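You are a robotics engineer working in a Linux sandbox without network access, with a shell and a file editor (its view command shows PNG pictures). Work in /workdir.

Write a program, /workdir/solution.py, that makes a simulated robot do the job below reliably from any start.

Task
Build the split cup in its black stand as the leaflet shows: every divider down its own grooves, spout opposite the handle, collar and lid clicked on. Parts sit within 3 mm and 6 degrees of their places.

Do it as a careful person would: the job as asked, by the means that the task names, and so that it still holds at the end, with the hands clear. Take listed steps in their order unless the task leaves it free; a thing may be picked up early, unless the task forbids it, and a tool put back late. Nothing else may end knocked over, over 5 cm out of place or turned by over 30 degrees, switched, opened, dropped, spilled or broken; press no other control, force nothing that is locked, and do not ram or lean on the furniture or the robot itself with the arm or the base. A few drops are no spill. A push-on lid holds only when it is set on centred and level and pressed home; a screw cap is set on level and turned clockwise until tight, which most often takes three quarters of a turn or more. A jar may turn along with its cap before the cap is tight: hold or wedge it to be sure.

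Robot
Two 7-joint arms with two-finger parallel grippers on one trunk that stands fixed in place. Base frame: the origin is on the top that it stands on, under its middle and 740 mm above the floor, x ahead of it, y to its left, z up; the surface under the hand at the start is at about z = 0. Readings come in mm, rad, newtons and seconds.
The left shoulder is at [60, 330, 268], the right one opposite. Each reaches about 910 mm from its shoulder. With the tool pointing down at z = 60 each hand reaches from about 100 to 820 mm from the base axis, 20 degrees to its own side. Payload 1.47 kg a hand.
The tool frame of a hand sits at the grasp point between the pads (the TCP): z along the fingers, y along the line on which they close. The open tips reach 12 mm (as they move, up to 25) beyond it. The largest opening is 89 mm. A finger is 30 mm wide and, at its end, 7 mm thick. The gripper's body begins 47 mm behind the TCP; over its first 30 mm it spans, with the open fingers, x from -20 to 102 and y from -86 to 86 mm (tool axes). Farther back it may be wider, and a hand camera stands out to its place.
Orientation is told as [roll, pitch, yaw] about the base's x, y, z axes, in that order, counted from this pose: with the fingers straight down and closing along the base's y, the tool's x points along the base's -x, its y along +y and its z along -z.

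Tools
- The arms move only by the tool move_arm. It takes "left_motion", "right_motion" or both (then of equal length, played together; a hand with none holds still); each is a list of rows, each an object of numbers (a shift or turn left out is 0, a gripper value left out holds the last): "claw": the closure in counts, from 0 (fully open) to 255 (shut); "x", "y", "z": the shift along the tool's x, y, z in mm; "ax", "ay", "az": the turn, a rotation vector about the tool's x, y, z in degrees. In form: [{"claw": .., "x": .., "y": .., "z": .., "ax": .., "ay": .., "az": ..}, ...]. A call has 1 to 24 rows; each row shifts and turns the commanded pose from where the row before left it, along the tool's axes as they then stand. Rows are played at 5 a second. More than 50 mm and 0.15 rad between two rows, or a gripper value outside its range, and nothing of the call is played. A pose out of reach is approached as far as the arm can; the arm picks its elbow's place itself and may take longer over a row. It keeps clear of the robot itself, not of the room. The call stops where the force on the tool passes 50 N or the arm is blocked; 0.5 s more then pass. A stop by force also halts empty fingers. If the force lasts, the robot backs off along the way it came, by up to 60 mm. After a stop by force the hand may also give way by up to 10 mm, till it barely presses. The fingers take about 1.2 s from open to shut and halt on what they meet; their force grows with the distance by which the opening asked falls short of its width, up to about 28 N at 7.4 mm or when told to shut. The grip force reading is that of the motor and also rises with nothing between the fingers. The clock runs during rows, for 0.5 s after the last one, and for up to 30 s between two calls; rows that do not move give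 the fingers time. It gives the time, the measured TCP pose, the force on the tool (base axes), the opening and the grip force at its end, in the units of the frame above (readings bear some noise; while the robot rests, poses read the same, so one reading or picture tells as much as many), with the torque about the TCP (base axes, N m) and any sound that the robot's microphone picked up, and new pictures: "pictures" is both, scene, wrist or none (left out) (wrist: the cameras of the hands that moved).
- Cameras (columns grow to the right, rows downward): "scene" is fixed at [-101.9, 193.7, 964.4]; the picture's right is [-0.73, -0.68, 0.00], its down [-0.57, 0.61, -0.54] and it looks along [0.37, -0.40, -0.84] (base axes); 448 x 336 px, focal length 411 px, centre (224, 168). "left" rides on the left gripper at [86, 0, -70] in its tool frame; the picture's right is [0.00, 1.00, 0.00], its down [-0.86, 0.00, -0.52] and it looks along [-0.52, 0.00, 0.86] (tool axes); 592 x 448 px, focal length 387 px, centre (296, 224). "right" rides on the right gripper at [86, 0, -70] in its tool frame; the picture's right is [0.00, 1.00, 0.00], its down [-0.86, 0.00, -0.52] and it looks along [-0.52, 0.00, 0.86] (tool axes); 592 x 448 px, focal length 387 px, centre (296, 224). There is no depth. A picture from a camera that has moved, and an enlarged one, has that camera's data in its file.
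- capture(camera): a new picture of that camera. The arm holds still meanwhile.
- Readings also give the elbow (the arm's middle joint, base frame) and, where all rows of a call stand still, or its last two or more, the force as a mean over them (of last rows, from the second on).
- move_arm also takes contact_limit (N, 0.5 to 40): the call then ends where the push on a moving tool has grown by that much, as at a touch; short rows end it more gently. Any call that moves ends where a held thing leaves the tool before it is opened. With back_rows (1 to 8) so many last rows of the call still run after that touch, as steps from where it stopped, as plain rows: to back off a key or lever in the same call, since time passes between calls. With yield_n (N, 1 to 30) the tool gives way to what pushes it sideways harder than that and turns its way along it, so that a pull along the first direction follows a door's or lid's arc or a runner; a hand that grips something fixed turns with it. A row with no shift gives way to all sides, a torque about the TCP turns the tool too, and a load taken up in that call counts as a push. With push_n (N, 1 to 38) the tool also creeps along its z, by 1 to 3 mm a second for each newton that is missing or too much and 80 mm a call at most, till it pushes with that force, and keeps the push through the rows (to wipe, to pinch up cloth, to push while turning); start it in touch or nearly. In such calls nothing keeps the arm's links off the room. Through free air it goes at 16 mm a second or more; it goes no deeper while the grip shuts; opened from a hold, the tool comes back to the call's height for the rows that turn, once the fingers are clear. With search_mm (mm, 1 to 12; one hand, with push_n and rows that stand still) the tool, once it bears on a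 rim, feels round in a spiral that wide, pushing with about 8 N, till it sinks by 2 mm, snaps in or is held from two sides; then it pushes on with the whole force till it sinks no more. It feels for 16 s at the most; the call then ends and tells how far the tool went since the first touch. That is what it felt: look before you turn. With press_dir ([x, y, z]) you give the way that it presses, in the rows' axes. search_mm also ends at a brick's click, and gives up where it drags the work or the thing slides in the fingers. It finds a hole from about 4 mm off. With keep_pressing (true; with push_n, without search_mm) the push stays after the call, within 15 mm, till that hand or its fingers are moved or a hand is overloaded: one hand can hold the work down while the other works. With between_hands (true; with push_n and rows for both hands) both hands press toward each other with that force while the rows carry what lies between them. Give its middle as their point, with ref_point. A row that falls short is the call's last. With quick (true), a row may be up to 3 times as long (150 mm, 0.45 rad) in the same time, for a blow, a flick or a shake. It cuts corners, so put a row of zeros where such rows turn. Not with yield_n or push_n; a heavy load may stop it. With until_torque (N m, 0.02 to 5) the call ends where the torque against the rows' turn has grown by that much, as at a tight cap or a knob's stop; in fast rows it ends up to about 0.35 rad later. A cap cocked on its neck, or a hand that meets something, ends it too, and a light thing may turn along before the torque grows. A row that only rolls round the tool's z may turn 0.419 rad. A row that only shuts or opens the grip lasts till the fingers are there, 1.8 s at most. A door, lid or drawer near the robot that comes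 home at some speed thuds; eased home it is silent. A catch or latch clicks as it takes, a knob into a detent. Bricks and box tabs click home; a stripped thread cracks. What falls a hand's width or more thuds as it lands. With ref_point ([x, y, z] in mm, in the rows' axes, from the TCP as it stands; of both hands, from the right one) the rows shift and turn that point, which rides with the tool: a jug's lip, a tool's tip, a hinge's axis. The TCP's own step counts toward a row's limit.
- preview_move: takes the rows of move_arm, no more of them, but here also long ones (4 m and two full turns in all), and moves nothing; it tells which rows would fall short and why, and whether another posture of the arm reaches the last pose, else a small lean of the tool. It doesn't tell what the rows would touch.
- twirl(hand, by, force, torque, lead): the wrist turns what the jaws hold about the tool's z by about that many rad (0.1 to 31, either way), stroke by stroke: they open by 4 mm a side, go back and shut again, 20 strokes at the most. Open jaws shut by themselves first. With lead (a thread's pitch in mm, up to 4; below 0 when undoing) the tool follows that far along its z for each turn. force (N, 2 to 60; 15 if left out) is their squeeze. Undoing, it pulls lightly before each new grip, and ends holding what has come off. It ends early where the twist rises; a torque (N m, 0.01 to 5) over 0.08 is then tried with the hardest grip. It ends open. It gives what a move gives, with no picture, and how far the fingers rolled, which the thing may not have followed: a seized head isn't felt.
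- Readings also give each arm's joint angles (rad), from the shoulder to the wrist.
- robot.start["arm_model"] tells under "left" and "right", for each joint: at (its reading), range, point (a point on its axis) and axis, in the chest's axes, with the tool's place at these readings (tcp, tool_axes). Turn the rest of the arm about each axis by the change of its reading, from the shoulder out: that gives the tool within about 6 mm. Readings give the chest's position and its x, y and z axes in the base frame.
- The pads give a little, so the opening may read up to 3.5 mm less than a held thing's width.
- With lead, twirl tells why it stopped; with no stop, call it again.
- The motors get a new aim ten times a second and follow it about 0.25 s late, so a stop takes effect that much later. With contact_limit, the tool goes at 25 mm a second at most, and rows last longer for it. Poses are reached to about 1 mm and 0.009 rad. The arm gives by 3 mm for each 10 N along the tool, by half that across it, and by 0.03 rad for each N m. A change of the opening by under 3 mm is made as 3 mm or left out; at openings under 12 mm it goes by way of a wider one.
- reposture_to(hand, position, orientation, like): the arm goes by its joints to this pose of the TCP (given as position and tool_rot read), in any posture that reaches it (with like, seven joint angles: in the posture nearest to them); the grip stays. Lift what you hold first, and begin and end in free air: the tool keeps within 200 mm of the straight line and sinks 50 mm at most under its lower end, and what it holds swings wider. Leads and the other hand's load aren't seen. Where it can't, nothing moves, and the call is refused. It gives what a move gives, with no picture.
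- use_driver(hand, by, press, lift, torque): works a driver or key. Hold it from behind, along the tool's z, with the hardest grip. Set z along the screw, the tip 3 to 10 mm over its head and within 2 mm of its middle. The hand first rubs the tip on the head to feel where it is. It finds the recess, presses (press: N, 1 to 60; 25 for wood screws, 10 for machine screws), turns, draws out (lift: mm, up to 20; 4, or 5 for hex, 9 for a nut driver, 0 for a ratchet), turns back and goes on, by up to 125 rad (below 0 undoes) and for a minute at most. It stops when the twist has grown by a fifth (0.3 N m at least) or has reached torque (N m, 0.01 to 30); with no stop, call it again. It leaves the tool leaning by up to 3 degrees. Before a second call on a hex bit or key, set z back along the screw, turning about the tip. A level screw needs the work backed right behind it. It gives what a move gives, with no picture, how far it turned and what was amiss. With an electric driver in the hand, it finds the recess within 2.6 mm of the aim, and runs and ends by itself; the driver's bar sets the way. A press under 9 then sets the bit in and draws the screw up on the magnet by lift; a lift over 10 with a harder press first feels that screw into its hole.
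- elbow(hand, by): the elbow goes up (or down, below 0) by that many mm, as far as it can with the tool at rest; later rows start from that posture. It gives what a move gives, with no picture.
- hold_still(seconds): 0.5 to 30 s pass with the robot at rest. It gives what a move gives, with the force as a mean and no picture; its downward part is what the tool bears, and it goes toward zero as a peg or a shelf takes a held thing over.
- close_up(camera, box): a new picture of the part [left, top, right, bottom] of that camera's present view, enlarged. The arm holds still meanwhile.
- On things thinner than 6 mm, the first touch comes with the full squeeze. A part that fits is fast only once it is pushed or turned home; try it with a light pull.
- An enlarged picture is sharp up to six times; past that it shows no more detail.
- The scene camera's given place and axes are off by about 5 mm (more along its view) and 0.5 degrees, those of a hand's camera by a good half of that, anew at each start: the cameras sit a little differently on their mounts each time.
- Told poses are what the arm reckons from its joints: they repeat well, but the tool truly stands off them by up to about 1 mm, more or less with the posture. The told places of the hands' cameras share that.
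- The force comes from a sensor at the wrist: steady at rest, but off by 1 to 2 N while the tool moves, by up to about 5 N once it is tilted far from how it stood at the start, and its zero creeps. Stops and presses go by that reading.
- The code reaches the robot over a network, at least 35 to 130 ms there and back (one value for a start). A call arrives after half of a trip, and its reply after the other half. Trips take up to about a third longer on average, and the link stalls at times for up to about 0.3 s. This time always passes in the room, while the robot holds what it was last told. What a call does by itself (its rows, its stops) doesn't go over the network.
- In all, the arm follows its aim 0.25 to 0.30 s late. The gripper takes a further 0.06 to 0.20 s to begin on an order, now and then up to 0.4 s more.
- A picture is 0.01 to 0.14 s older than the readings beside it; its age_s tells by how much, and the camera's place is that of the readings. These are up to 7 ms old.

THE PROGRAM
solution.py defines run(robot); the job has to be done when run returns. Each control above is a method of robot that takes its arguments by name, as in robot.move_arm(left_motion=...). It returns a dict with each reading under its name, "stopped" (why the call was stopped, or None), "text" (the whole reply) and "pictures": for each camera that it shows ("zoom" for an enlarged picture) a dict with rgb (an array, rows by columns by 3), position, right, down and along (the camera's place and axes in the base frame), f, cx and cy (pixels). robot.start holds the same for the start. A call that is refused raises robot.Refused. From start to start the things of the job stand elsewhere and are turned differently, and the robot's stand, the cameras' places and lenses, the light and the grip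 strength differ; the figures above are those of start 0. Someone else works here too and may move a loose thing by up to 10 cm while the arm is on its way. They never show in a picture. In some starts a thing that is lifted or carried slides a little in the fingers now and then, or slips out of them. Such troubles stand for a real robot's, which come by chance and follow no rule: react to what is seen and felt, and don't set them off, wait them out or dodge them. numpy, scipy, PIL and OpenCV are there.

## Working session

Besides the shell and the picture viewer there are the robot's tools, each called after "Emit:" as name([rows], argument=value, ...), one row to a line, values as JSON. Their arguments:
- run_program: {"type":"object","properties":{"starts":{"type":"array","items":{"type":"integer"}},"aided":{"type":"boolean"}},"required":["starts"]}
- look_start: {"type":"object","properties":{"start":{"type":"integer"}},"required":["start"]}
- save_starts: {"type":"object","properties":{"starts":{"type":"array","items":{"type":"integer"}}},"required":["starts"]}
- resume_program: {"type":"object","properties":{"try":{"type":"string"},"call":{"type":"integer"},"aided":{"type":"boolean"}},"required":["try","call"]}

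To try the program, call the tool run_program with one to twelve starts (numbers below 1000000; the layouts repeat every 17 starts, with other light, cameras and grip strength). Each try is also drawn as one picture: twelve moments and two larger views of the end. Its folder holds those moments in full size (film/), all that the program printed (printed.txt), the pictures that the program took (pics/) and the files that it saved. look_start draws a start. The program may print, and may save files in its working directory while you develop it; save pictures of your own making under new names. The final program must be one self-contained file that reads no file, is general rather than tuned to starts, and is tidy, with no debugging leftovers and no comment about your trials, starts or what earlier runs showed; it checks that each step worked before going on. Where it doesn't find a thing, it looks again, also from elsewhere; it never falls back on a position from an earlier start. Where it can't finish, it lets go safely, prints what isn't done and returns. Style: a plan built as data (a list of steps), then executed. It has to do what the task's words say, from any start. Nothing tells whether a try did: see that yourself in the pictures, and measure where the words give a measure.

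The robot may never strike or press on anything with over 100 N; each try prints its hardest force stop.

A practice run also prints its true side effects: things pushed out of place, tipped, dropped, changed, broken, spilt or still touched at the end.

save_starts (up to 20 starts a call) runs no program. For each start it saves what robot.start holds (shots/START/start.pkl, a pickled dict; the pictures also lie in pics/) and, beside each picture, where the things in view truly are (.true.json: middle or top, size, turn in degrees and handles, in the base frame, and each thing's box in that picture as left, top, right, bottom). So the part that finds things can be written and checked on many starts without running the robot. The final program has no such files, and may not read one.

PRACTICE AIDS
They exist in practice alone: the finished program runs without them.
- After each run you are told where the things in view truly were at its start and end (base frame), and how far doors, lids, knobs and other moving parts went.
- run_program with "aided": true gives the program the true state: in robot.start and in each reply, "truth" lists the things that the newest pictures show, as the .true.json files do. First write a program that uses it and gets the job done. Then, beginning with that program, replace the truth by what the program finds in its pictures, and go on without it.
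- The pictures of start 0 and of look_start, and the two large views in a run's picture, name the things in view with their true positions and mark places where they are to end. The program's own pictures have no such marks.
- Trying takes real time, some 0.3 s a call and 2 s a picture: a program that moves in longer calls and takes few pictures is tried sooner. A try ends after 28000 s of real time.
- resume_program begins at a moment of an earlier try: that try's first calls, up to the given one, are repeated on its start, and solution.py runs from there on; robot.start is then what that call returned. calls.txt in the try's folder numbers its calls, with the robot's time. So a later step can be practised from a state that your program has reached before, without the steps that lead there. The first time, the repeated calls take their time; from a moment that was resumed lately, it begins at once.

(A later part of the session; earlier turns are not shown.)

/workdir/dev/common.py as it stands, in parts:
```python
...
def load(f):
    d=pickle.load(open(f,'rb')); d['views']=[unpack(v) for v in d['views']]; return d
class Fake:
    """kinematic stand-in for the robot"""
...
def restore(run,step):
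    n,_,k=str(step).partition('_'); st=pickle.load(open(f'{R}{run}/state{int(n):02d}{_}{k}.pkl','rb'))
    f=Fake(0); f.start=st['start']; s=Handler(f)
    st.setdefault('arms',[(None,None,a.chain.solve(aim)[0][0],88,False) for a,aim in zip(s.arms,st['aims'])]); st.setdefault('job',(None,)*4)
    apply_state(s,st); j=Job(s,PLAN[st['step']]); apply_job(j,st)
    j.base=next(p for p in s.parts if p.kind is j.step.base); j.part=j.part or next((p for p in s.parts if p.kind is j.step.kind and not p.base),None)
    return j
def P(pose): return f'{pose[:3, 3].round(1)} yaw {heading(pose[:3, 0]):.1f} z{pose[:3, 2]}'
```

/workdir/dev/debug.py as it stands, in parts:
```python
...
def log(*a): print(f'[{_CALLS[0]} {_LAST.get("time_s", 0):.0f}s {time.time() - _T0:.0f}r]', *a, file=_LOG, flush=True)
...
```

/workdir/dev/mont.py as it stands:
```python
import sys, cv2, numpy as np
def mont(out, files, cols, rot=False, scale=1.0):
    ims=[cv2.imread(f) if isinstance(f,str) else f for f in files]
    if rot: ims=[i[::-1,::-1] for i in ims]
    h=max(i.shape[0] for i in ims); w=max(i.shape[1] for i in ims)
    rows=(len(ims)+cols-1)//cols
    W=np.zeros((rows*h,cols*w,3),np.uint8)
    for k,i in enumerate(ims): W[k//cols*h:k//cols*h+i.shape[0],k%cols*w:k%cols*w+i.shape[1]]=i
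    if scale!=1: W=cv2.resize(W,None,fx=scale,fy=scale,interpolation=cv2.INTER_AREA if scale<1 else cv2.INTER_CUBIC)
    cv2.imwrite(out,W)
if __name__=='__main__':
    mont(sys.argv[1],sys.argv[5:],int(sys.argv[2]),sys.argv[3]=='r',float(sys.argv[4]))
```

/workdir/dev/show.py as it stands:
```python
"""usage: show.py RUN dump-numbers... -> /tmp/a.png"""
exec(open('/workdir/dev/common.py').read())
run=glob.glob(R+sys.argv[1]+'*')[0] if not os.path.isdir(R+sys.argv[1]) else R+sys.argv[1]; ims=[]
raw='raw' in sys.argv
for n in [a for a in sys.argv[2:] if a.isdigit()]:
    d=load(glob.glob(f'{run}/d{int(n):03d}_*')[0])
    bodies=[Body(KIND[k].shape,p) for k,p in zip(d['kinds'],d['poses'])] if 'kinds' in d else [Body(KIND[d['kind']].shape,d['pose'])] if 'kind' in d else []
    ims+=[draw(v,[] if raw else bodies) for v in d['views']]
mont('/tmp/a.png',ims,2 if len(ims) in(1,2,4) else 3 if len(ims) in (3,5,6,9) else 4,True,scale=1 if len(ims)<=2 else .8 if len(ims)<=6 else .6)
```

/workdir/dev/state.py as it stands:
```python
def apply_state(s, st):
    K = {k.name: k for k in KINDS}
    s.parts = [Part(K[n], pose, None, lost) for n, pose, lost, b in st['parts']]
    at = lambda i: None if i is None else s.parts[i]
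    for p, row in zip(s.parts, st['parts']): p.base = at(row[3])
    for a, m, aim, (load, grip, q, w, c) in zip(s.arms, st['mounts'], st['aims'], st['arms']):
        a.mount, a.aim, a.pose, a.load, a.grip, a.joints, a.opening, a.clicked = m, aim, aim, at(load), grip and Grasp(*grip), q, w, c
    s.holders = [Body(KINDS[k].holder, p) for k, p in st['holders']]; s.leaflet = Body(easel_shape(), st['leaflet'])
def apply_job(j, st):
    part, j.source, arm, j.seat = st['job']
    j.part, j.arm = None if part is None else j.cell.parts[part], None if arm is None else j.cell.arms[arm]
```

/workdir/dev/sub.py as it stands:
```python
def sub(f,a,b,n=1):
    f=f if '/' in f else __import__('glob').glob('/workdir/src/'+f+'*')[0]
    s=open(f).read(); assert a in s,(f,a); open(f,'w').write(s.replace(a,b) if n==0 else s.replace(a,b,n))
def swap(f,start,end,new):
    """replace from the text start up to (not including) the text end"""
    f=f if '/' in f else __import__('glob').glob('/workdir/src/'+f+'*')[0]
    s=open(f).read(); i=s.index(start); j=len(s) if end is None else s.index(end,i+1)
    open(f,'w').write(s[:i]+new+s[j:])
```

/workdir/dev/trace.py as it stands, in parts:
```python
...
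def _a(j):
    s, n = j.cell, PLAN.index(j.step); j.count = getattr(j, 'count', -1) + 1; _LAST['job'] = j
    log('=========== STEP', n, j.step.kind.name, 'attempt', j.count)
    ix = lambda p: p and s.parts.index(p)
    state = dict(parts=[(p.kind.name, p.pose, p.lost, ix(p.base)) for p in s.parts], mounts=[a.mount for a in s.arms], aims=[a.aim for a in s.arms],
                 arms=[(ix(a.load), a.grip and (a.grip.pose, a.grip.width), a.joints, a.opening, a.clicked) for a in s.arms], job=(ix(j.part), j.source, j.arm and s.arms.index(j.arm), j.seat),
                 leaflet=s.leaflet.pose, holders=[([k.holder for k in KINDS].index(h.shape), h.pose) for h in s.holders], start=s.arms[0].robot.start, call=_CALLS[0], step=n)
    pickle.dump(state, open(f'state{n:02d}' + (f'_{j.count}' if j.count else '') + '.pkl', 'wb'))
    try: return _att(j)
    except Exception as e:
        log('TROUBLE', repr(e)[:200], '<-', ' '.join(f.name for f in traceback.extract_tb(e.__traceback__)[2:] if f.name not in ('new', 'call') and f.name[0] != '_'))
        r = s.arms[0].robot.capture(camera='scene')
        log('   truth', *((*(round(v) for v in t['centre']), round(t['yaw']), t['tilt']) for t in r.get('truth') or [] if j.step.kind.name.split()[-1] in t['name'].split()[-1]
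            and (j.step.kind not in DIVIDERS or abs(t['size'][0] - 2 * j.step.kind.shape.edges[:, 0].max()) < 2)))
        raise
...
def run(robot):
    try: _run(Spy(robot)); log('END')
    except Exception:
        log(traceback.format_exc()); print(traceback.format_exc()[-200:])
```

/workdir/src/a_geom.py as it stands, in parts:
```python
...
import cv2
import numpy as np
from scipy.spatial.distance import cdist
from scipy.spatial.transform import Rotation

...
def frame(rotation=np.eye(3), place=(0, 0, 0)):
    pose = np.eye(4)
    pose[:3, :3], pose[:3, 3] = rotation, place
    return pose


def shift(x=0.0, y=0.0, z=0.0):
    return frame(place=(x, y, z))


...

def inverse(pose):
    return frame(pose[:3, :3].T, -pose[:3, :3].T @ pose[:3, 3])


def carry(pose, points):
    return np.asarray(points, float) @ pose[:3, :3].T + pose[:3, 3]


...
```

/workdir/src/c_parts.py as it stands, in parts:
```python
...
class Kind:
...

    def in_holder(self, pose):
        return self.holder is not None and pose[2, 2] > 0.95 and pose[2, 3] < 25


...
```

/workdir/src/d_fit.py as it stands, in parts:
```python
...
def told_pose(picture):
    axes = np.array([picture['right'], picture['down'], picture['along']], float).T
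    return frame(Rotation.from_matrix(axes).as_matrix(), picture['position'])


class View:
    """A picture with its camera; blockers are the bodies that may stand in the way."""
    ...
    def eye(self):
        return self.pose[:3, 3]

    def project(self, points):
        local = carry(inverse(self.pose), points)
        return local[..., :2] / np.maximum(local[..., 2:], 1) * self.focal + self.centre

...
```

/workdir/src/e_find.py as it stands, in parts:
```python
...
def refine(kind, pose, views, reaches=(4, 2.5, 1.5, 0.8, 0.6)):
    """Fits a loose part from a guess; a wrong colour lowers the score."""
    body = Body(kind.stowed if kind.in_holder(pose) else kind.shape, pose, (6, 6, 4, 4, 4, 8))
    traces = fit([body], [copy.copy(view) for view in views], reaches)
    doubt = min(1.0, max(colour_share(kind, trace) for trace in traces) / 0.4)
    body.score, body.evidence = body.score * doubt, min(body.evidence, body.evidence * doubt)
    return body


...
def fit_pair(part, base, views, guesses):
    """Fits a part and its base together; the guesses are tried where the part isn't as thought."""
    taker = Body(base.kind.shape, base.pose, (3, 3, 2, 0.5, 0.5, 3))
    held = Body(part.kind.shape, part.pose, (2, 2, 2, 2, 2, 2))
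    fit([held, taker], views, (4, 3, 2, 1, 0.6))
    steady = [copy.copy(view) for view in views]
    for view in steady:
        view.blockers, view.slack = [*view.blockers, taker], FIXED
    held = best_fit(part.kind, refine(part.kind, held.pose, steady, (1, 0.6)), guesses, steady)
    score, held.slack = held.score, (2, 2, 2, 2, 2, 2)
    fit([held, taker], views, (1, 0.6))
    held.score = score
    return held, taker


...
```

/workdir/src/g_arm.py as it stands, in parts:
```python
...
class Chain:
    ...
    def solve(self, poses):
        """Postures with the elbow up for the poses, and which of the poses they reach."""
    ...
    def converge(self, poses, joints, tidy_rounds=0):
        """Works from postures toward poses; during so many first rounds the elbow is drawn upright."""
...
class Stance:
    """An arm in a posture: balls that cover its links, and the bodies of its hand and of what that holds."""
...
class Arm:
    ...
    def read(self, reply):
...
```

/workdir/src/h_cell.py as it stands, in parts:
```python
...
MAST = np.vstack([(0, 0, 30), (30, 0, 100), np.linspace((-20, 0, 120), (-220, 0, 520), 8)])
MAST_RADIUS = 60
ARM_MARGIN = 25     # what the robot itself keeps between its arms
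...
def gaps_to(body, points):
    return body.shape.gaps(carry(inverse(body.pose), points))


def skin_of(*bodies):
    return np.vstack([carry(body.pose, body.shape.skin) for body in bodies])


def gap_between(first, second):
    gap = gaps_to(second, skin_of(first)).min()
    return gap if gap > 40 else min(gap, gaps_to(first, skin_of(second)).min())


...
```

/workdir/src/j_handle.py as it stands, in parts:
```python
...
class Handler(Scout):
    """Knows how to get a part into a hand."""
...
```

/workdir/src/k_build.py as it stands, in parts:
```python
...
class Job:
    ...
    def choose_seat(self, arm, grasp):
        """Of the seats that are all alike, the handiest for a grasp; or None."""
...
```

```bash
cd /workdir; grep " pair " runs/017_start1/log.txt | tail -6 | sed 's/^[^d]*d0/d0/' | cut -c1-210; echo; grep " pair " runs/017_start5/log.txt | tail -8 | sed 's/^[^d]*d0/d0/' | cut -c1-210;echo; grep " pair " runs/017_start9/log.txt | tail -5 | sed 's/^[^d]*d0/d0/' | cut -c1-210; python3 dev/show.py 017_start5 64 65
```

```text
d062_pair_comb.pkl part [0.1  1.07 0.37 0.03 0.17 0.33] [0.84 0.88 0.87] base [-0.35 -0.16 -0.37  0.16  0.33 -0.1 ] [0.86 0.91] rel [-72.58   1.46  49.39   0.04  -0.35   0.34]
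d063_pair_comb.pkl part [-0.11 -0.23 -0.03  0.21  0.01 -0.46] [0.84 0.86 0.85] base [ 0.03  0.06  0.29  0.07 -0.02  0.07] [0.88 0.93] rel [-73.09  -0.16  31.67   0.3    0.16  -0.59]
d064_pair_comb.pkl part [ 0.69 -0.25 -0.34 -0.07 -2.61 -0.05] [0.97 0.87 0.9 ] base [ 0.25 -0.04 -0.39  0.07 -0.18  0.07] [0.91 0.91] rel [-73.04  -0.25   9.93  -0.14  -2.43  -0.11]
d067_pair_lid.pkl part [-0.31  0.1  -0.32 -0.02  0.05  0.01] [0.92 0.72 0.82] base [-0.67 -0.14 -0.19  0.05 -0.2   0.71] [0.9  0.88] rel [ 0.58  0.11 48.31 -0.06  0.23 62.85]
d068_pair_lid.pkl part [ 0.12 -0.06  0.08 -0.1  -0.22  0.02] [0.93 0.86 0.89] base [-0.56 -0.44  0.44  0.15 -0.07 -1.29] [0.93 0.6 ] rel [ 1.44  0.67 29.72 -0.13  0.12 64.67]
d069_pair_lid.pkl part [-0.14  0.04 -0.12  0.09  0.2   0.61] [0.92 0.84 0.9 ] base [-3.09 -2.57  0.24  0.56 -0.27 -1.09] [0.84 0.35] rel [ 4.92  4.01 26.34 -0.46  0.91 65.39]

d056_pair_orange_divider.pkl part [ 0.2  -0.36 -0.04  0.03 -0.01 -0.34] [0.98 0.99 0.98] base [ 0.05  0.2  -0.1   0.04 -0.03 -0.39] [0.9  0.88] rel [  -0.46   31.4     4.05   -0.06   -0.1  -179.96]
d059_pair_handle.pkl part [ 0.01  0.04 -0.03  0.01  0.26  0.05] [0.75 0.98 0.87] base [-0.83 -1.01  0.73 -0.05 -0.16  1.08] [0.76 0.92] rel [74.25 -0.21 83.36  0.02  0.5  -1.15]
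d060_pair_handle.pkl part [ 0.37 -0.03  0.35 -0.12  0.3  -0.12] [0.81 0.95 0.89] base [-0.31 -0.08  0.58 -0.03  0.42 -0.26] [0.84 0.93] rel [73.67  0.29 65.84 -0.29 -0.09 -0.04]
d061_pair_handle.pkl part [-0.15 -0.01 -0.08 -0.02  0.07  0.02] [0.78 0.96 0.88] base [ 0.22 -0.    0.36 -0.04  0.08 -0.16] [0.85 0.93] rel [72.84  0.24 66.12 -0.27 -0.09  0.13]
d062_pair_handle.pkl part [-0.19  0.22 -0.26  0.52  0.12 -0.03] [0.74 0.94 0.86] base [-0.77  0.6  -0.89  0.34  0.21 -0.36] [0.86 0.93] rel [72.94  0.56 66.98  0.43 -0.12  0.47]
d063_pair_handle.pkl part [ 0.24 -0.08  0.27 -0.05 -0.06  0.16] [0.8  0.94 0.88] base [ 0.96  0.29  0.1   0.24 -0.38 -0.12] [0.62 0.78] rel [71.16  0.88 66.15 -0.38  0.41  0.23]
d064_pair_handle.pkl part [-0.51  0.04 -0.26  0.05  0.29 -0.18] [0.72 0.95 0.86] base [ 0.4  -0.37 -0.25 -0.35 -0.12  0.24] [0.66 0.71] rel [68.33  0.96 66.98  0.53  0.6  -0.18]
d065_pair_handle.pkl part [ 0.46 -0.14  0.41 -0.2  -0.22  0.16] [0.78 0.97 0.86] base [ 0.7   0.5   0.59 -0.12  0.03 -0.51] [0.62 0.45] rel [60.42  2.57 69.36 -0.24 -0.22  0.49]

d064_pair_collar.pkl part [-0.18 -0.38  0.28  0.02 -0.4   0.01] [0.88 0.93 0.92] base [-0.07 -0.33  0.1   0.01 -0.03 -0.03] [0.78 0.93] rel [-0.1  -0.03 72.63  0.02 -0.37  0.04]
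d067_pair_comb.pkl part [-0.16 -0.26  0.65 -0.22  0.39  0.19] [0.97 0.97 0.98] base [ 0.14 -0.37 -0.28  0.17  0.25 -0.1 ] [0.89 0.93] rel [ -72.99   -0.12   49.39    1.19    0.31 -179.76]
d068_pair_comb.pkl part [-0.01  0.55 -0.43  0.07 -0.85  0.42] [0.95 0.95 0.96] base [ 0.05 -0.47 -0.04  0.43 -0.11  0.  ] [0.91 0.96] rel [ -72.79    0.36   30.6    -1.39   -0.65 -179.35]
d069_pair_comb.pkl part [ 0.03  0.33  0.08  0.62  0.17 -0.36] [0.93 0.97 0.95] base [-0.31 -1.51 -1.75  0.7   0.16 -0.67] [0.72 0.64] rel [ -72.13    0.21   30.56    0.67   -1.91 -179.54]
d070_pair_comb.pkl part [ 0.05 -0.73  0.18 -0.58 -0.19  0.03] [0.98 0.94 0.95] base [ 3.99 -0.85 -1.47  0.52  0.24 -0.  ] [0.34 0.14] rel [-76.15   0.57  27.67  -0.06   0.19 179.96]
```

View /tmp/a.png

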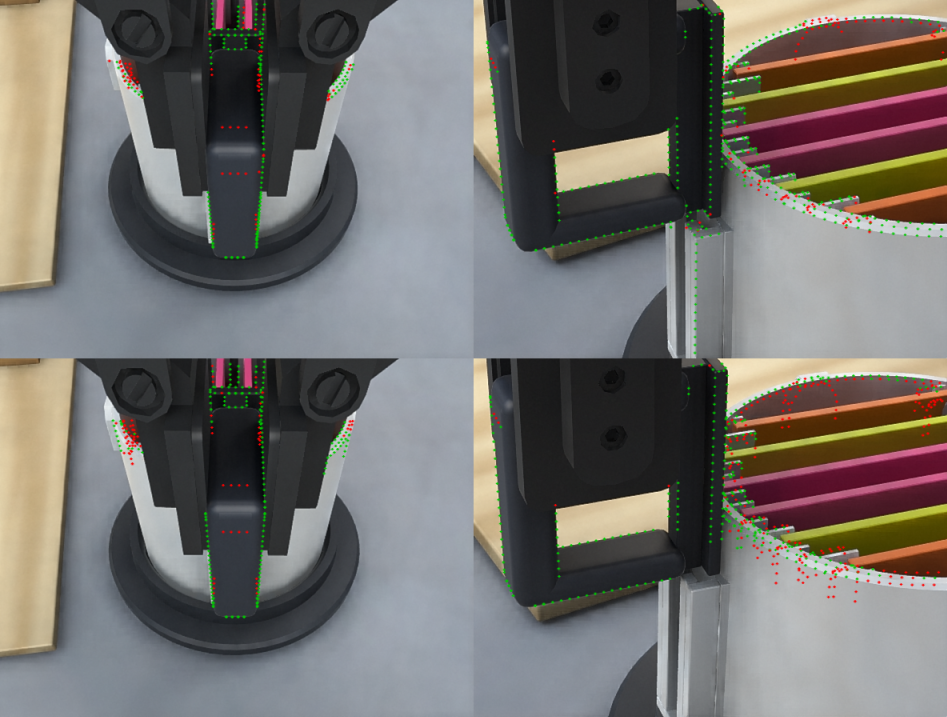

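```bash
cd /workdir; cat > /tmp/t.py <<'E'
exec(open('/workdir/dev/common.py').read())
for n in (50,56,62,65):
    d=pickle.load(open(glob.glob(R+f'017_start5/d0{n}_*')[0],'rb')); r=d['poses'][1][:3,:3]; print(n,np.abs(r@r.T-np.eye(3)).max())
E
python3 /tmp/t.py; cat > /tmp/e.py <<'E'
exec(open('/workdir/dev/sub.py').read())
sub('a_',"""def inverse(pose):
    return frame(pose[:3, :3].T, -pose[:3, :3].T @ pose[:3, 3])


""","")
sub('a_',"import numpy as np\n","import numpy as np\nfrom numpy.linalg import inv as inverse\n")
sub('c_',"""    def in_holder(self""","""    def slack(self, level, height, tilt, yaw):
        return level, level, height, tilt, tilt, yaw if self.period else 0.01

    def in_holder(self""")
sub('e_',"(6, 6, 4, 4, 4, 8))","kind.slack(6, 4, 4, 8))")
sub('e_',"(3, 3, 2, 0.5, 0.5, 3))","base.kind.slack(3, 2, 0.5, 3))")
sub('e_',"(2, 2, 2, 2, 2, 2)","part.kind.slack(2, 2, 2, 2)",0)
sub('/workdir/dev/trace.py',"for t in r.get('truth') or [] if ","for t in r.get('truth') or [] if 'yaw' in t and ")
sub('/workdir/dev/trace.py',"    log('=========== STEP'","    if j.count > globals().get('MAX_TRIES', 6) or time.time() - _T0 > 2400: j.ATTEMPTS = 0; raise RuntimeError('dev cap')\n    log('=========== STEP'")
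sub('/workdir/dev/trace.py',"print(traceback.format_exc()[-200:])","print(traceback.format_exc()[-60:])")
E
python3 /tmp/e.py; head -22 runs/017_start3/log.txt | cut -c1-200; echo; grep -A22 -m1 "STEP 7" runs/017_start12/log.txt | grep -v " move \| jump " | cut -c1-230; grep -m3 "truth" runs/017_start12/log.txt
```

```text
50 1.2622250940008684e-06
56 0.00010213217116050721
62 0.00824650392837789
65 0.19923718792540202
[1 2s 2r]   left move [452.5  98.2 331.3] err [0.   0.   0.49] [0. 0. 0.] f [-0.1 -0.1  0.1] w 88.8 
[3 7s 6r]   left jump [200.3 715.3 331.3] yaw 70.0 z[-0.  0. -1.] err [-0.7   0.1  -0.01] dq 0.05 w 88.8
[4 8s 7r]   left move [200.3 715.3 330. ] err [-0.1 -0.1  0.1] [ 0.   -0.23  0.12] f [ 0.4 -0.3  0.1] w 88.8 {'contact_limit': 8}
[5 10s 10r]   left jump [200.3 715.3 330. ] yaw 70.0 z[-0.  0. -1.] err [-0.1 -0.2  0.1] dq 0.06 w 88.8
[6 12s 12r]   left jump [200.3 715.3 330. ] yaw 70.0 z[-0.  0. -1.] err [-0.1 -0.2  0.1] dq 0.06 w 88.8
[6 12s 15r] leaflet False d001_wide.pkl
[6 12s 15r] =========== STEP 0 cup attempt 0
[7 16s 18r]   left jump [200.3 715.3 330. ] yaw 70.0 z[-0.  0. -1.] err [-0.1 -0.2  0.1] dq 0.06 w 88.8
[8 19s 21r]   left jump [200.3 715.3 330. ] yaw 70.0 z[-0.  0. -1.] err [-0.1 -0.2  0.1] dq 0.06 w 88.8
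[9 21s 24r]   left jump [200.3 715.3 330. ] yaw 70.0 z[-0.  0. -1.] err [-0.1 -0.2  0.1] dq 0.06 w 88.8
[9 21s 29r] search stand d002_search.pkl
[10 26s 34r]   left jump [200.3 715.3 330. ] yaw 70.0 z[-0.  0. -1.] err [-0.1 -0.2  0.1] dq 0.06 w 88.8
[11 28s 40r]   left jump [200.3 715.3 330. ] yaw 70.0 z[-0.  0. -1.] err [-0.1 -0.2  0.1] dq 0.06 w 88.8
[12 31s 46r]   left jump [200.3 715.3 330. ] yaw 70.0 z[-0.  0. -1.] err [-0.1 -0.2  0.1] dq 0.06 w 88.8
[13 34s 55r]   left jump [200.3 715.3 330. ] yaw 70.0 z[-0.  0. -1.] err [-0.1 -0.2  0.1] dq 0.06 w 88.8
[13 34s 73r] search stand d003_search.pkl
[13 34s 73r] TROUBLE Trouble('the stand cannot be found') <- built_part loose_part locate
[14 34s 75r]    truth (154, -120, 40, 121, 0)
[14 34s 75r] =========== STEP 0 cup attempt 1
[15 40s 80r]   left jump [200.3 715.3 330. ] yaw 70.0 z[-0.  0. -1.] err [-0.1 -0.2  0.1] dq 0.06 w 88.8
[16 42s 91r]   left jump [200.3 715.3 330. ] yaw 70.0 z[-0.  0. -1.] err [-0.1 -0.2  0.1] dq 0.06 w 88.8
[17 45s 101r]   left jump [200.3 715.3 330. ] yaw 70.0 z[-0.  0. -1.] err [-0.1 -0.2  0.1] dq 0.06 w 88.8

[254 449s 730r] =========== STEP 7 handle attempt 0
[254 449s 731r] GRASP handle right 1 width 14 cost 0 [ 404.4 -717.8   53.7] yaw -58.0 z[-0.  0. -1.]
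[258 460s 738r] sight handle [-0.89 -0.34 -0.22  0.03  0.26 -0.38] [0.96] d049_sight_handle.pkl
[259 463s 739r]   right opening 34 -> 34.0 f [ 0.2 -0.2  0.1]
[262 467s 743r] sight handle [ 0.43  0.15  0.34 -0.12 -0.08  0.08] [0.97 0.86] d050_sight_handle.pkl
[265 472s 746r]   right opening 0 -> 14.0 f [ 0.1 -0.1  0.3]
[273 490s 763r]   left opening 88.8 -> 88.8 f [-0.1  0.3  0.1]
[275 490s 769r]   best_fit 0.39 -> 0.47 [-3.82 -0.03  0.81 -0.04 13.48  0.03] 4.8
[275 490s 770r] pair d051_pair_handle.pkl part [-3.25 -0.04  3.53 -1.13 12.26 -0.72] [0.7  0.17 0.47] base [-0.11  0.3   0.18 -0.07  0.25  0.02] [0.82 0.92] rel [70.19 -0.37 87.8  -1.17 11.93 -0.91]
[275 490s 770r] TROUBLE Trouble('the handle cannot be made out in the fingers') <- insert measure_held
[276 490s 773r]    truth (441, -168, 95, 0, 31)
[276 490s 773r] =========== STEP 7 handle attempt 1
[276 490s 773r]    truth (441, -168, 95, 0, 31)
[286 510s 798r]    truth (441, -167, 95, 0, 31)
[296 530s 823r]    truth (441, -168, 95, 0, 30)
```

```bash
cd /workdir; cat >> dev/common.py <<'E'
def why(cell,stance,other,skip=()):
    radii, foot = Stance.RADII, Stance.FOOT
    links, lr = stance.balls[foot:], radii[foot:]; sk=skin_of(*stance.bodies)
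    g=dict(arms=(cdist(other.balls, links) - radii[:, None] - lr - ARM_MARGIN).min(), mast=(cdist(MAST, links) - MAST_RADIUS - lr).min(),
      hand_other=(cdist(sk,other.balls)-radii).min(), hand_mast=(cdist(sk,MAST)-MAST_RADIUS).min(), hand_own=(cdist(sk,stance.balls[:foot])-radii[:foot]).min())
    for n,t in [('room',cell.room),('leaflet',cell.leaflet),('ohand',other.bodies[0])]+[('holder%d'%i,h) for i,h in enumerate(cell.holders)]+[(p.kind.name,p) for p in cell.parts if not p.lost and p is not stance.load]:
        if t not in skip: g[n]=min([(gaps_to(t,links)-lr).min()]+[gap_between(b,t) for b in stance.bodies])
    k=min(g,key=g.get); return round(float(g[k]),1),k
def why_route(cell,arm,goal):
    stance=arm.stance(); other=arm.other.stance(); print('now',why(cell,stance,other),arm.joints)
    points = carry(inverse(stance.tool), skin_of(*stance.bodies))
    w=lambda a,b:min(why(cell,arm.stance(q),other) for q in np.linspace(a,b,12))
    for height in (115, 170, 240, 320):
        start, end = (shift(z=max(0, height - carry(pose, points)[:, 2].min())) @ pose for pose in (arm.aim, goal))
        (last,), (reached,) = arm.chain.solve(end)
        (first, final), kept = arm.chain.converge(np.array([start, goal]), np.array([arm.joints, last]))
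        print(height,reached,kept,'up',w(arm.joints,first),'down',w(last,final),'across',w(first,last))
E
cat > /tmp/t.py <<'E'
exec(open('/workdir/dev/common.py').read())
c=Handler(Fake(3)); a=c.arms[1]; why_route(c,a,a.park_pose); print(a.chain.high)
j=restore('017_start11','7_1'); a=j.holder; print(P(a.aim)); seat=j.choose_seat(a,a.grip)
why_route(j.cell,a,shift(z=66)@j.base.pose@seat@a.grip.pose)
E
python3 /tmp/t.py;  grep -A40 -m1 "STEP 7" runs/017_start2/log.txt | awk '{print} /TROUBLE/{exit}' | cut -c1-170 | sed 's/err.*//'
```

```text
now (2.3, 'leaflet') [ 1.43 -0.58 -1.3   2.07 -0.59  1.3  -2.78]
115 True [ True  True] up (2.2, 'leaflet') down (232.8, 'leaflet') across (-2.8, 'leaflet')
170 True [ True  True] up (2.2, 'leaflet') down (232.8, 'leaflet') across (-2.8, 'leaflet')
240 True [ True  True] up (2.2, 'leaflet') down (232.8, 'leaflet') across (-0.3, 'leaflet')
320 True [ True  True] up (-0.1, 'leaflet') down (232.8, 'leaflet') across (50.0, 'leaflet')
[2.99 2.   2.99 3.1  2.99 3.05 2.99]
[ 142.7 -245.7   99.5] yaw 54.3 z[-0.33 -0.46 -0.82]
now (13.0, 'arms') [1.21 0.38 0.14 2.07 0.99 0.48 1.43]
115 True [ True  True] up (-1.1, 'arms') down (4.1, 'cup') across (1.2, 'arms')
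170 True [ True  True] up (-4.7, 'hand_other') down (4.1, 'cup') across (-4.7, 'hand_other')
240 True [ True  True] up (-22.5, 'hand_other') down (4.1, 'cup') across (-8.7, 'hand_other')
320 True [ True  True] up (-38.9, 'hand_other') down (4.1, 'cup') across (-11.6, 'hand_other')
[307 498s 799r] =========== STEP 7 handle attempt 0
[307 498s 800r] GRASP handle right 66 width 46 cost 35 [ 193.7 -378.4   27.9] yaw -46.4 z[-0.4   0.42 -0.82]
[309 504s 803r]   left jump [200.  715.2 330. ] yaw 70.0 z[ 0. -0. -1.] 
[310 506s 805r]   right jump [ 222.7 -465.   152.4] yaw -106.0 z[-0.41  0.4  -0.82] 
[311 509s 806r]   right move [ 222.7 -465.   116. ] 
[312 509s 807r] sight handle [ 0.54 -0.35  1.26 -0.09 -0.12 -0.21] [0.89] d059_sight_handle.pkl
[313 510s 808r]   right opening 66 -> 65.5 f [ 0.2  0.4 -1.7]
[314 511s 809r]   right move [ 222.7 -465.   152.9] 
[315 513s 810r]   right jump [ 213.  -398.   137.9] yaw -46.1 z[-0.4   0.42 -0.82] 
[316 516s 812r]   right move [ 213.  -398.    69.2] 
[317 516s 812r] sight handle [-0.27 -0.4  -0.26 -0.06  0.12  0.01] [0.89 0.86] d060_sight_handle.pkl
[318 518s 813r]   right move [ 205.8 -390.9   54.9] 
[319 520s 814r]   right move [ 193.1 -377.5   28.7] 
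[320 522s 816r]   right opening 0 -> 45.9 f [ 0.1  0.4 -1.4]
[321 523s 817r]   right move [ 193.1 -377.5   63.7] 
[321 523s 817r] HANDOVER right 0 [375.  -31.3 297.2] yaw -16.2 z[-0.24  0.88 -0.4 ] [346.5  22.4 305.5] yaw 30.0 z[ 0.64 -0.65 -0.4 ]
[322 525s 819r]   right move [ 193.1 -377.5  144.3] 
[323 527s 821r]   right jump [375.  -31.3 297.2] yaw -16.2 z[-0.24  0.88 -0.4 ] 
[325 532s 825r]   left jump [276.7  89.1 394.6] yaw -40.4 z[ 0.65 -0.66 -0.38] 
[326 533s 827r]   left opening 88.8 -> 88.8 f [ 0.1  0.5 -0.9]
[327 533s 827r] sight handle [-0.82 -1.55 -2.49 -0.21  0.45  0.01] [0.88] d061_sight_handle.pkl
[328 535s 829r]   left opening 34 -> 34.0 f [ 0.1  0.6 -0.9]
[328 535s 829r] TROUBLE Trouble('the left arm finds no free way') <- hand_over pick travel
```

```bash
cd /workdir; sed -n '/STEP 7 handle attempt 2/,$p' runs/017_start12/log.txt | grep -v " jump \| opening \|best_fit\| pair " | grep -v " move .*w [0-9.]* $" | sed 's/err.*f \[/f [/; s/ [0-9]*s [0-9]*r\]/]/' | grep -v "contact_limit': 8" | cut -c1-175 | head -48; python3 dev/show.py 017_start12 51 62 63 75 76
```

```text
[286] =========== STEP 7 handle attempt 2
[295] TROUBLE Trouble('the handle cannot be made out in the fingers') <- insert measure_held
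[296]    truth (441, -168, 95, 0, 30)
[301]     reposture_to stopped: stopped (right hand): the held thing left the tool; the commanded pose is n {'stopped (right hand)': 'the held thing left the tool; the command
[301] =========== STEP 7 handle attempt 3
[311] search handle d055_search.pkl
[313] recognise handle [ 406. -202.   30.] -> [ 421.5 -217.1   29.3] yaw -19.4 z[ 0.36  0.93 -0.01] score 0.54 -3 d056_rec_handle.pkl
[315] recognise handle [ 419. -133.   30.] -> [ 408.2 -119.9   12.5] yaw 145.6 z[0.15 0.39 0.91] score 0.49 -11 d057_rec_handle.pkl
[320] recognise handle [501.  25.  30.] -> [505.3  -4.   42.8] yaw 61.4 z[-0.2   0.89 -0.41] score 0.37 10 d058_rec_handle.pkl
[325] recognise handle [470. -21.  30.] -> [488.6  -9.   10.6] yaw 91.5 z[-0.01  0.62  0.78] score 0.0 -17 d059_rec_handle.pkl
[327] recognise handle [ 353. -221.   30.] -> [ 394.2 -238.2   30.2] yaw -25.9 z[-0.89 -0.08  0.44] score 0.51 -9 d060_rec_handle.pkl
[329] search handle d061_search.pkl
[331] recognise handle [ 356. -198.  118.] -> [ 372.6 -176.7  137.2] yaw -33.4 z[-0.86 -0.2  -0.47] score 0.74 49 d062_rec_handle.pkl
[331] GRASP handle right 31 width 14 cost 0 [ 351.  -170.2  152.7] yaw 13.2 z[ 0.51 -0.34 -0.79]
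[333] sight handle [  -7.37   -3.13   51.86 -176.99    2.23   -2.2 ] [0.24] d063_sight_handle.pkl
[333] TROUBLE Trouble('the handle is not where it was') <- fetch pick sight
[334]    truth (625, -471, 7, -169, 90)
[334] =========== STEP 7 handle attempt 4
[336] search handle d064_search.pkl
[338] recognise handle [ 375. -143.  118.] -> [ 337.2 -120.9  114. ] yaw 140.3 z[0.9  0.18 0.4 ] score 0.47 22 d065_rec_handle.pkl
[340] recognise handle [ 418. -136.  118.] -> [ 363.7 -152.5  139. ] yaw -169.6 z[ 0.87 -0.04 -0.49] score 0.08 -9 d066_rec_handle.pkl
[342] recognise handle [ 414. -190.   30.] -> [ 387.8 -196.6   12.7] yaw 40.3 z[0.12 0.04 0.99] score 0.54 6 d067_rec_handle.pkl
[344] recognise handle [502.  19.  30.] -> [500.8 -26.4  30.7] yaw -32.6 z[0.05 0.98 0.18] score 0.44 22 d068_rec_handle.pkl
[346] search handle d069_search.pkl
[348] recognise handle [ 330. -120.   30.] -> [309.8 -91.1  49.8] yaw 73.6 z[ 0.92  0.18 -0.35] score 0.48 -13 d070_rec_handle.pkl
[350] recognise handle [ 296. -166.   30.] -> [ 312.7 -168.8   54.8] yaw -116.3 z[ 0.36  0.73 -0.59] score 0.57 25 d071_rec_handle.pkl
[352] recognise handle [ 369. -199.  118.] -> [ 374.1 -202.8  136.2] yaw -0.2 z[ 0.01  0.22 -0.97] score 0.16 9 d072_rec_handle.pkl
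[358] recognise handle [ 212. -402.   30.] -> [ 227.1 -396.4   10.4] yaw -11.9 z[0.44 0.39 0.81] score 0.0 -26 d073_rec_handle.pkl
[379] search handle d074_search.pkl
[382] recognise handle [ 624. -469.   12.] -> [ 630.1 -495.1    6. ] yaw -169.3 z[-0.19  0.98  0.01] score 0.97 156 d075_rec_handle.pkl
[382] GRASP handle right 81 width 46 cost 0 [ 628.5 -486.3   24.7] yaw -79.3 z[-0.  0. -1.]
[384] sight handle [-0.1  -0.1  -0.74 -0.07  0.21  0.09] [0.9] d076_sight_handle.pkl
[387]     move_arm stopped: stopped in row 2 (right hand): the force on the tool changed by as much as  {}
[387] TROUBLE Trouble('the right arm was stopped on its way') <- fetch pick travel
[388]    truth (625, -471, 7, -169, 90)
[388] =========== STEP 7 handle attempt 5
[388] GRASP handle right 81 width 46 cost 0 [ 628.7 -487.    24.6] yaw -79.1 z[-0.01  0.01 -1.  ]
[392] sight handle [-0.5  -0.17  0.59  0.11 -0.18  0.08] [0.95] d077_sight_handle.pkl
[395]     move_arm stopped: stopped in row 2 (right hand): the force on the tool changed by as much as  {}
[395] TROUBLE Trouble('the right arm was stopped on its way') <- fetch pick travel
[396]    truth (625, -471, 7, -169, 90)
[396] =========== STEP 7 handle attempt 6
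[396] GRASP handle right 83 width 46 cost 20 [ 630.2 -491.7   27.8] yaw -79.4 z[-0.07  0.34 -0.94]
[400] sight handle [ 0.62 -0.22  0.14  0.    0.06  0.04] [0.97] d078_sight_handle.pkl
[403]     move_arm stopped: stopped in row 2 (right hand): the force on the tool changed by as much as  {}
[403] TROUBLE Trouble('the right arm was stopped on its way') <- fetch pick travel
[404] Traceback (most recent call last):
  File "solution.py", line 1819, in _a
```

View /tmp/a.png

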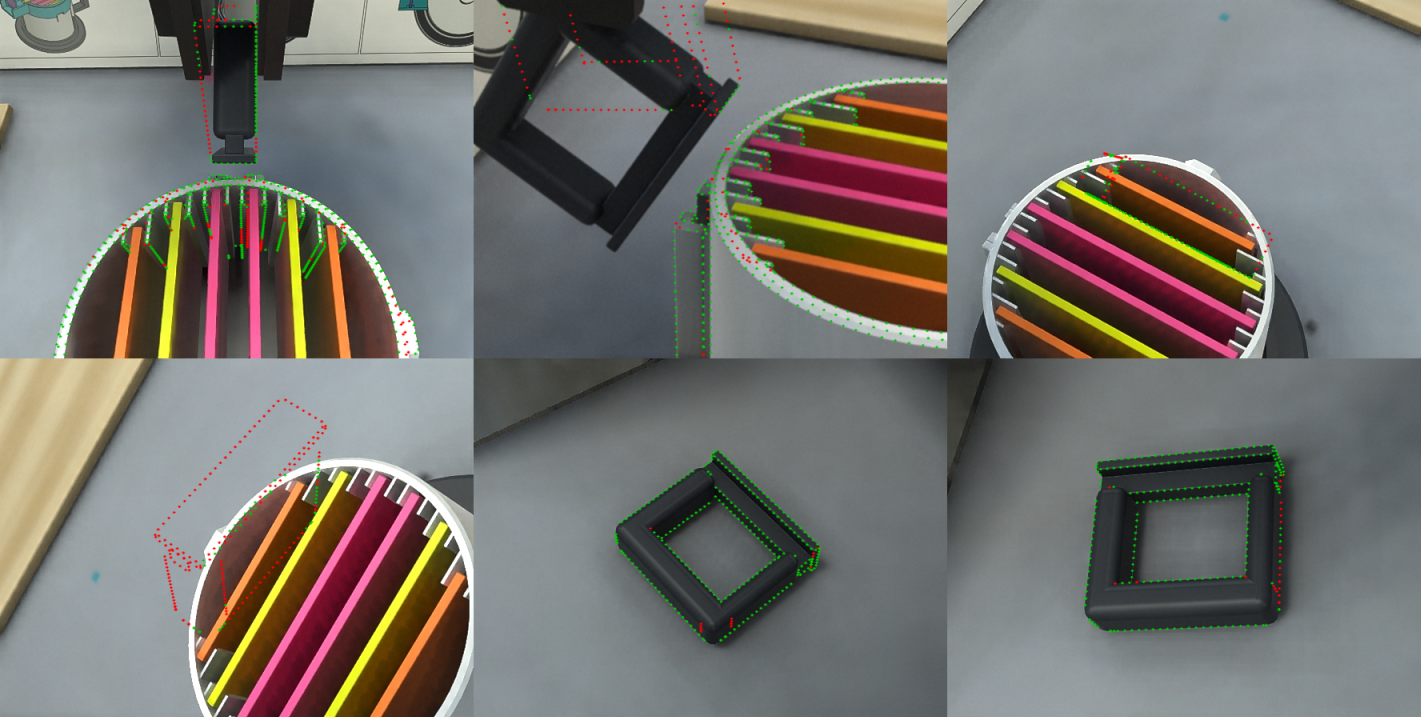

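```bash
cd /workdir; grep -B2 -A1 "stopped in row 2" runs/017_start12/log.txt | grep -v stopped | cut -c1-170 | head -8; grep "^\[30[01] " runs/017_start12/log.txt | cut -c1-150; grep leaflet runs/017_start12/log.txt; ls runs/017_start12/pics | grep scene | tail -3; python3 - <<'E'
import cv2,glob,numpy as np,pickle
f=sorted(glob.glob('/workdir/runs/017_start12/pics/*scene.png'))
d=pickle.load(open('/workdir/runs/017_start12/d074_search.pkl','rb'))
ims=[cv2.resize(cv2.imread(f[-2]),(592,448))]+[v['rgb'][:,:,::-1] for v in d['views'][4:5]]
cv2.imwrite('/tmp/a.png',np.hstack(ims))
E
```

```text
[385 842s 1308r]   right opening 66 -> 66.0 f [ 0.  -0.2  0. ]
[386 844s 1310r]   right jump [ 629.  -487.3  134. ] yaw -79.1 z[-0.01  0.01 -1.  ] err [ 0.2   0.5  -0.18] dq 0.02 w 66.0
[387 846s 1311r]   right move [ 629.  -487.3   74.6] err [-0.2  0.8 -0. ] [ 0.34  0.08 -0.11] f [-1.7  0.3  1. ] w 65.5 {'contact_limit': 8}
--
[393 853s 1319r]   right opening 66 -> 66.0 f [ 0.  -0.2  0.1]
[394 855s 1320r]   right jump [ 629.5 -486.5  134. ] yaw -79.3 z[-0.01  0.   -1.  ] err [ 0.03  0.38 -0.62] dq 0.02 w 66.0
[395 857s 1322r]   right move [ 629.5 -486.5   74.4] err [-0.17 -0.22  0.  ] [ 0.6   0.14 -0.29] f [ 0.1 -0.2  0.3] w 66.0 {'contact_limit': 8}
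--
[301 545s 834r]     reposture_to stopped: stopped (right hand): the held thing left the tool; the commanded pose is n {'stopped (right hand)': 'the he
[301 545s 834r] =========== STEP 7 handle attempt 3
[22 29s 55r] leaflet [ 533.2 -177.2    0. ] yaw 2.0 z[0. 0. 1.] d001_wide.pkl
441_scene.png
449_scene.json
449_scene.png
```

View /tmp/a.png

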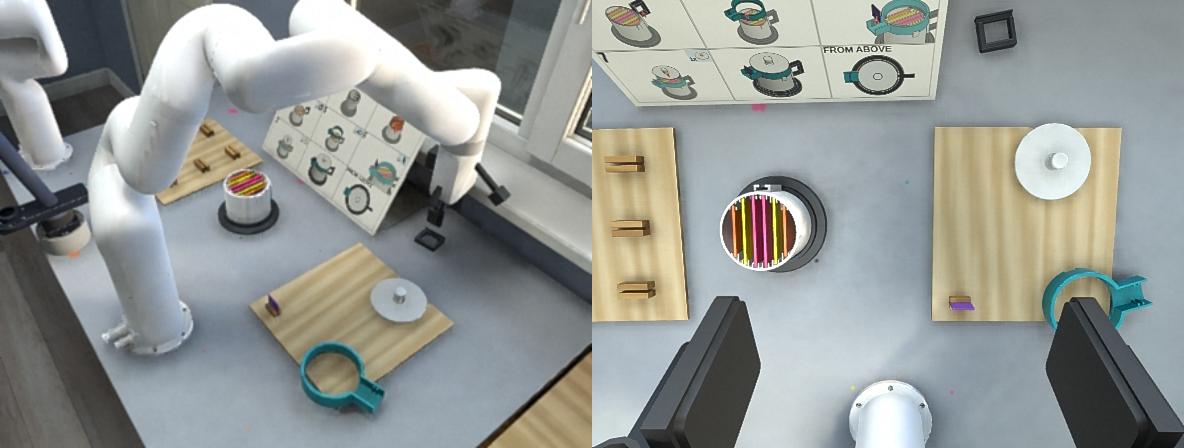

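```bash
cd /workdir; grep -n "^ *38[78]\b\|^ *403\b" runs/017_start12/calls.txt | cut -c1-200; python3 - <<'E'
exec(open('/workdir/dev/common.py').read())
for k in (5,6):
    st=pickle.load(open(R+f'017_start12/state07_{k}.pkl','rb')); print(P(st['aims'][1]))
ims=[]
for n in (12,1,4,7,10,14):
    p=Fake(n).start['pictures']['scene']; v=View(p,told_pose(p)); im=v.rgb[:,:,::-1].astype(np.uint8).copy()
    for (x,z),c in (((690,140),(0,0,255)),((690,0),(0,255,0))):
        for q in v.project(np.array([(x,y,z) for y in range(-1000,900,50)],float)): cv2.circle(im,tuple(int(t) for t in q),1,c,-1)
    ims.append(im); print(n,p['position'])
mont('/tmp/a.png',ims,3,True,scale=1)
E
```

```text
387:387 846.3 s move_arm
388:388 846.5 s capture
403:403 868.7 s move_arm
[ 629.  -487.3  105.1] yaw -79.1 z[-0.01  0.01 -1.  ]
[ 629.5 -486.5  105.3] yaw -79.3 z[-0.01  0.   -1.  ]
12 [ -78.  -943.4  791.5]
1 [   42.  -1056.5   727.1]
4 [  -30.3 -1135.7   541.8]
7 [-103.8 1012.7  542.3]
10 [ -578.7 -1262.7  1356.1]
14 [-126.5 -978.   797.6]
```

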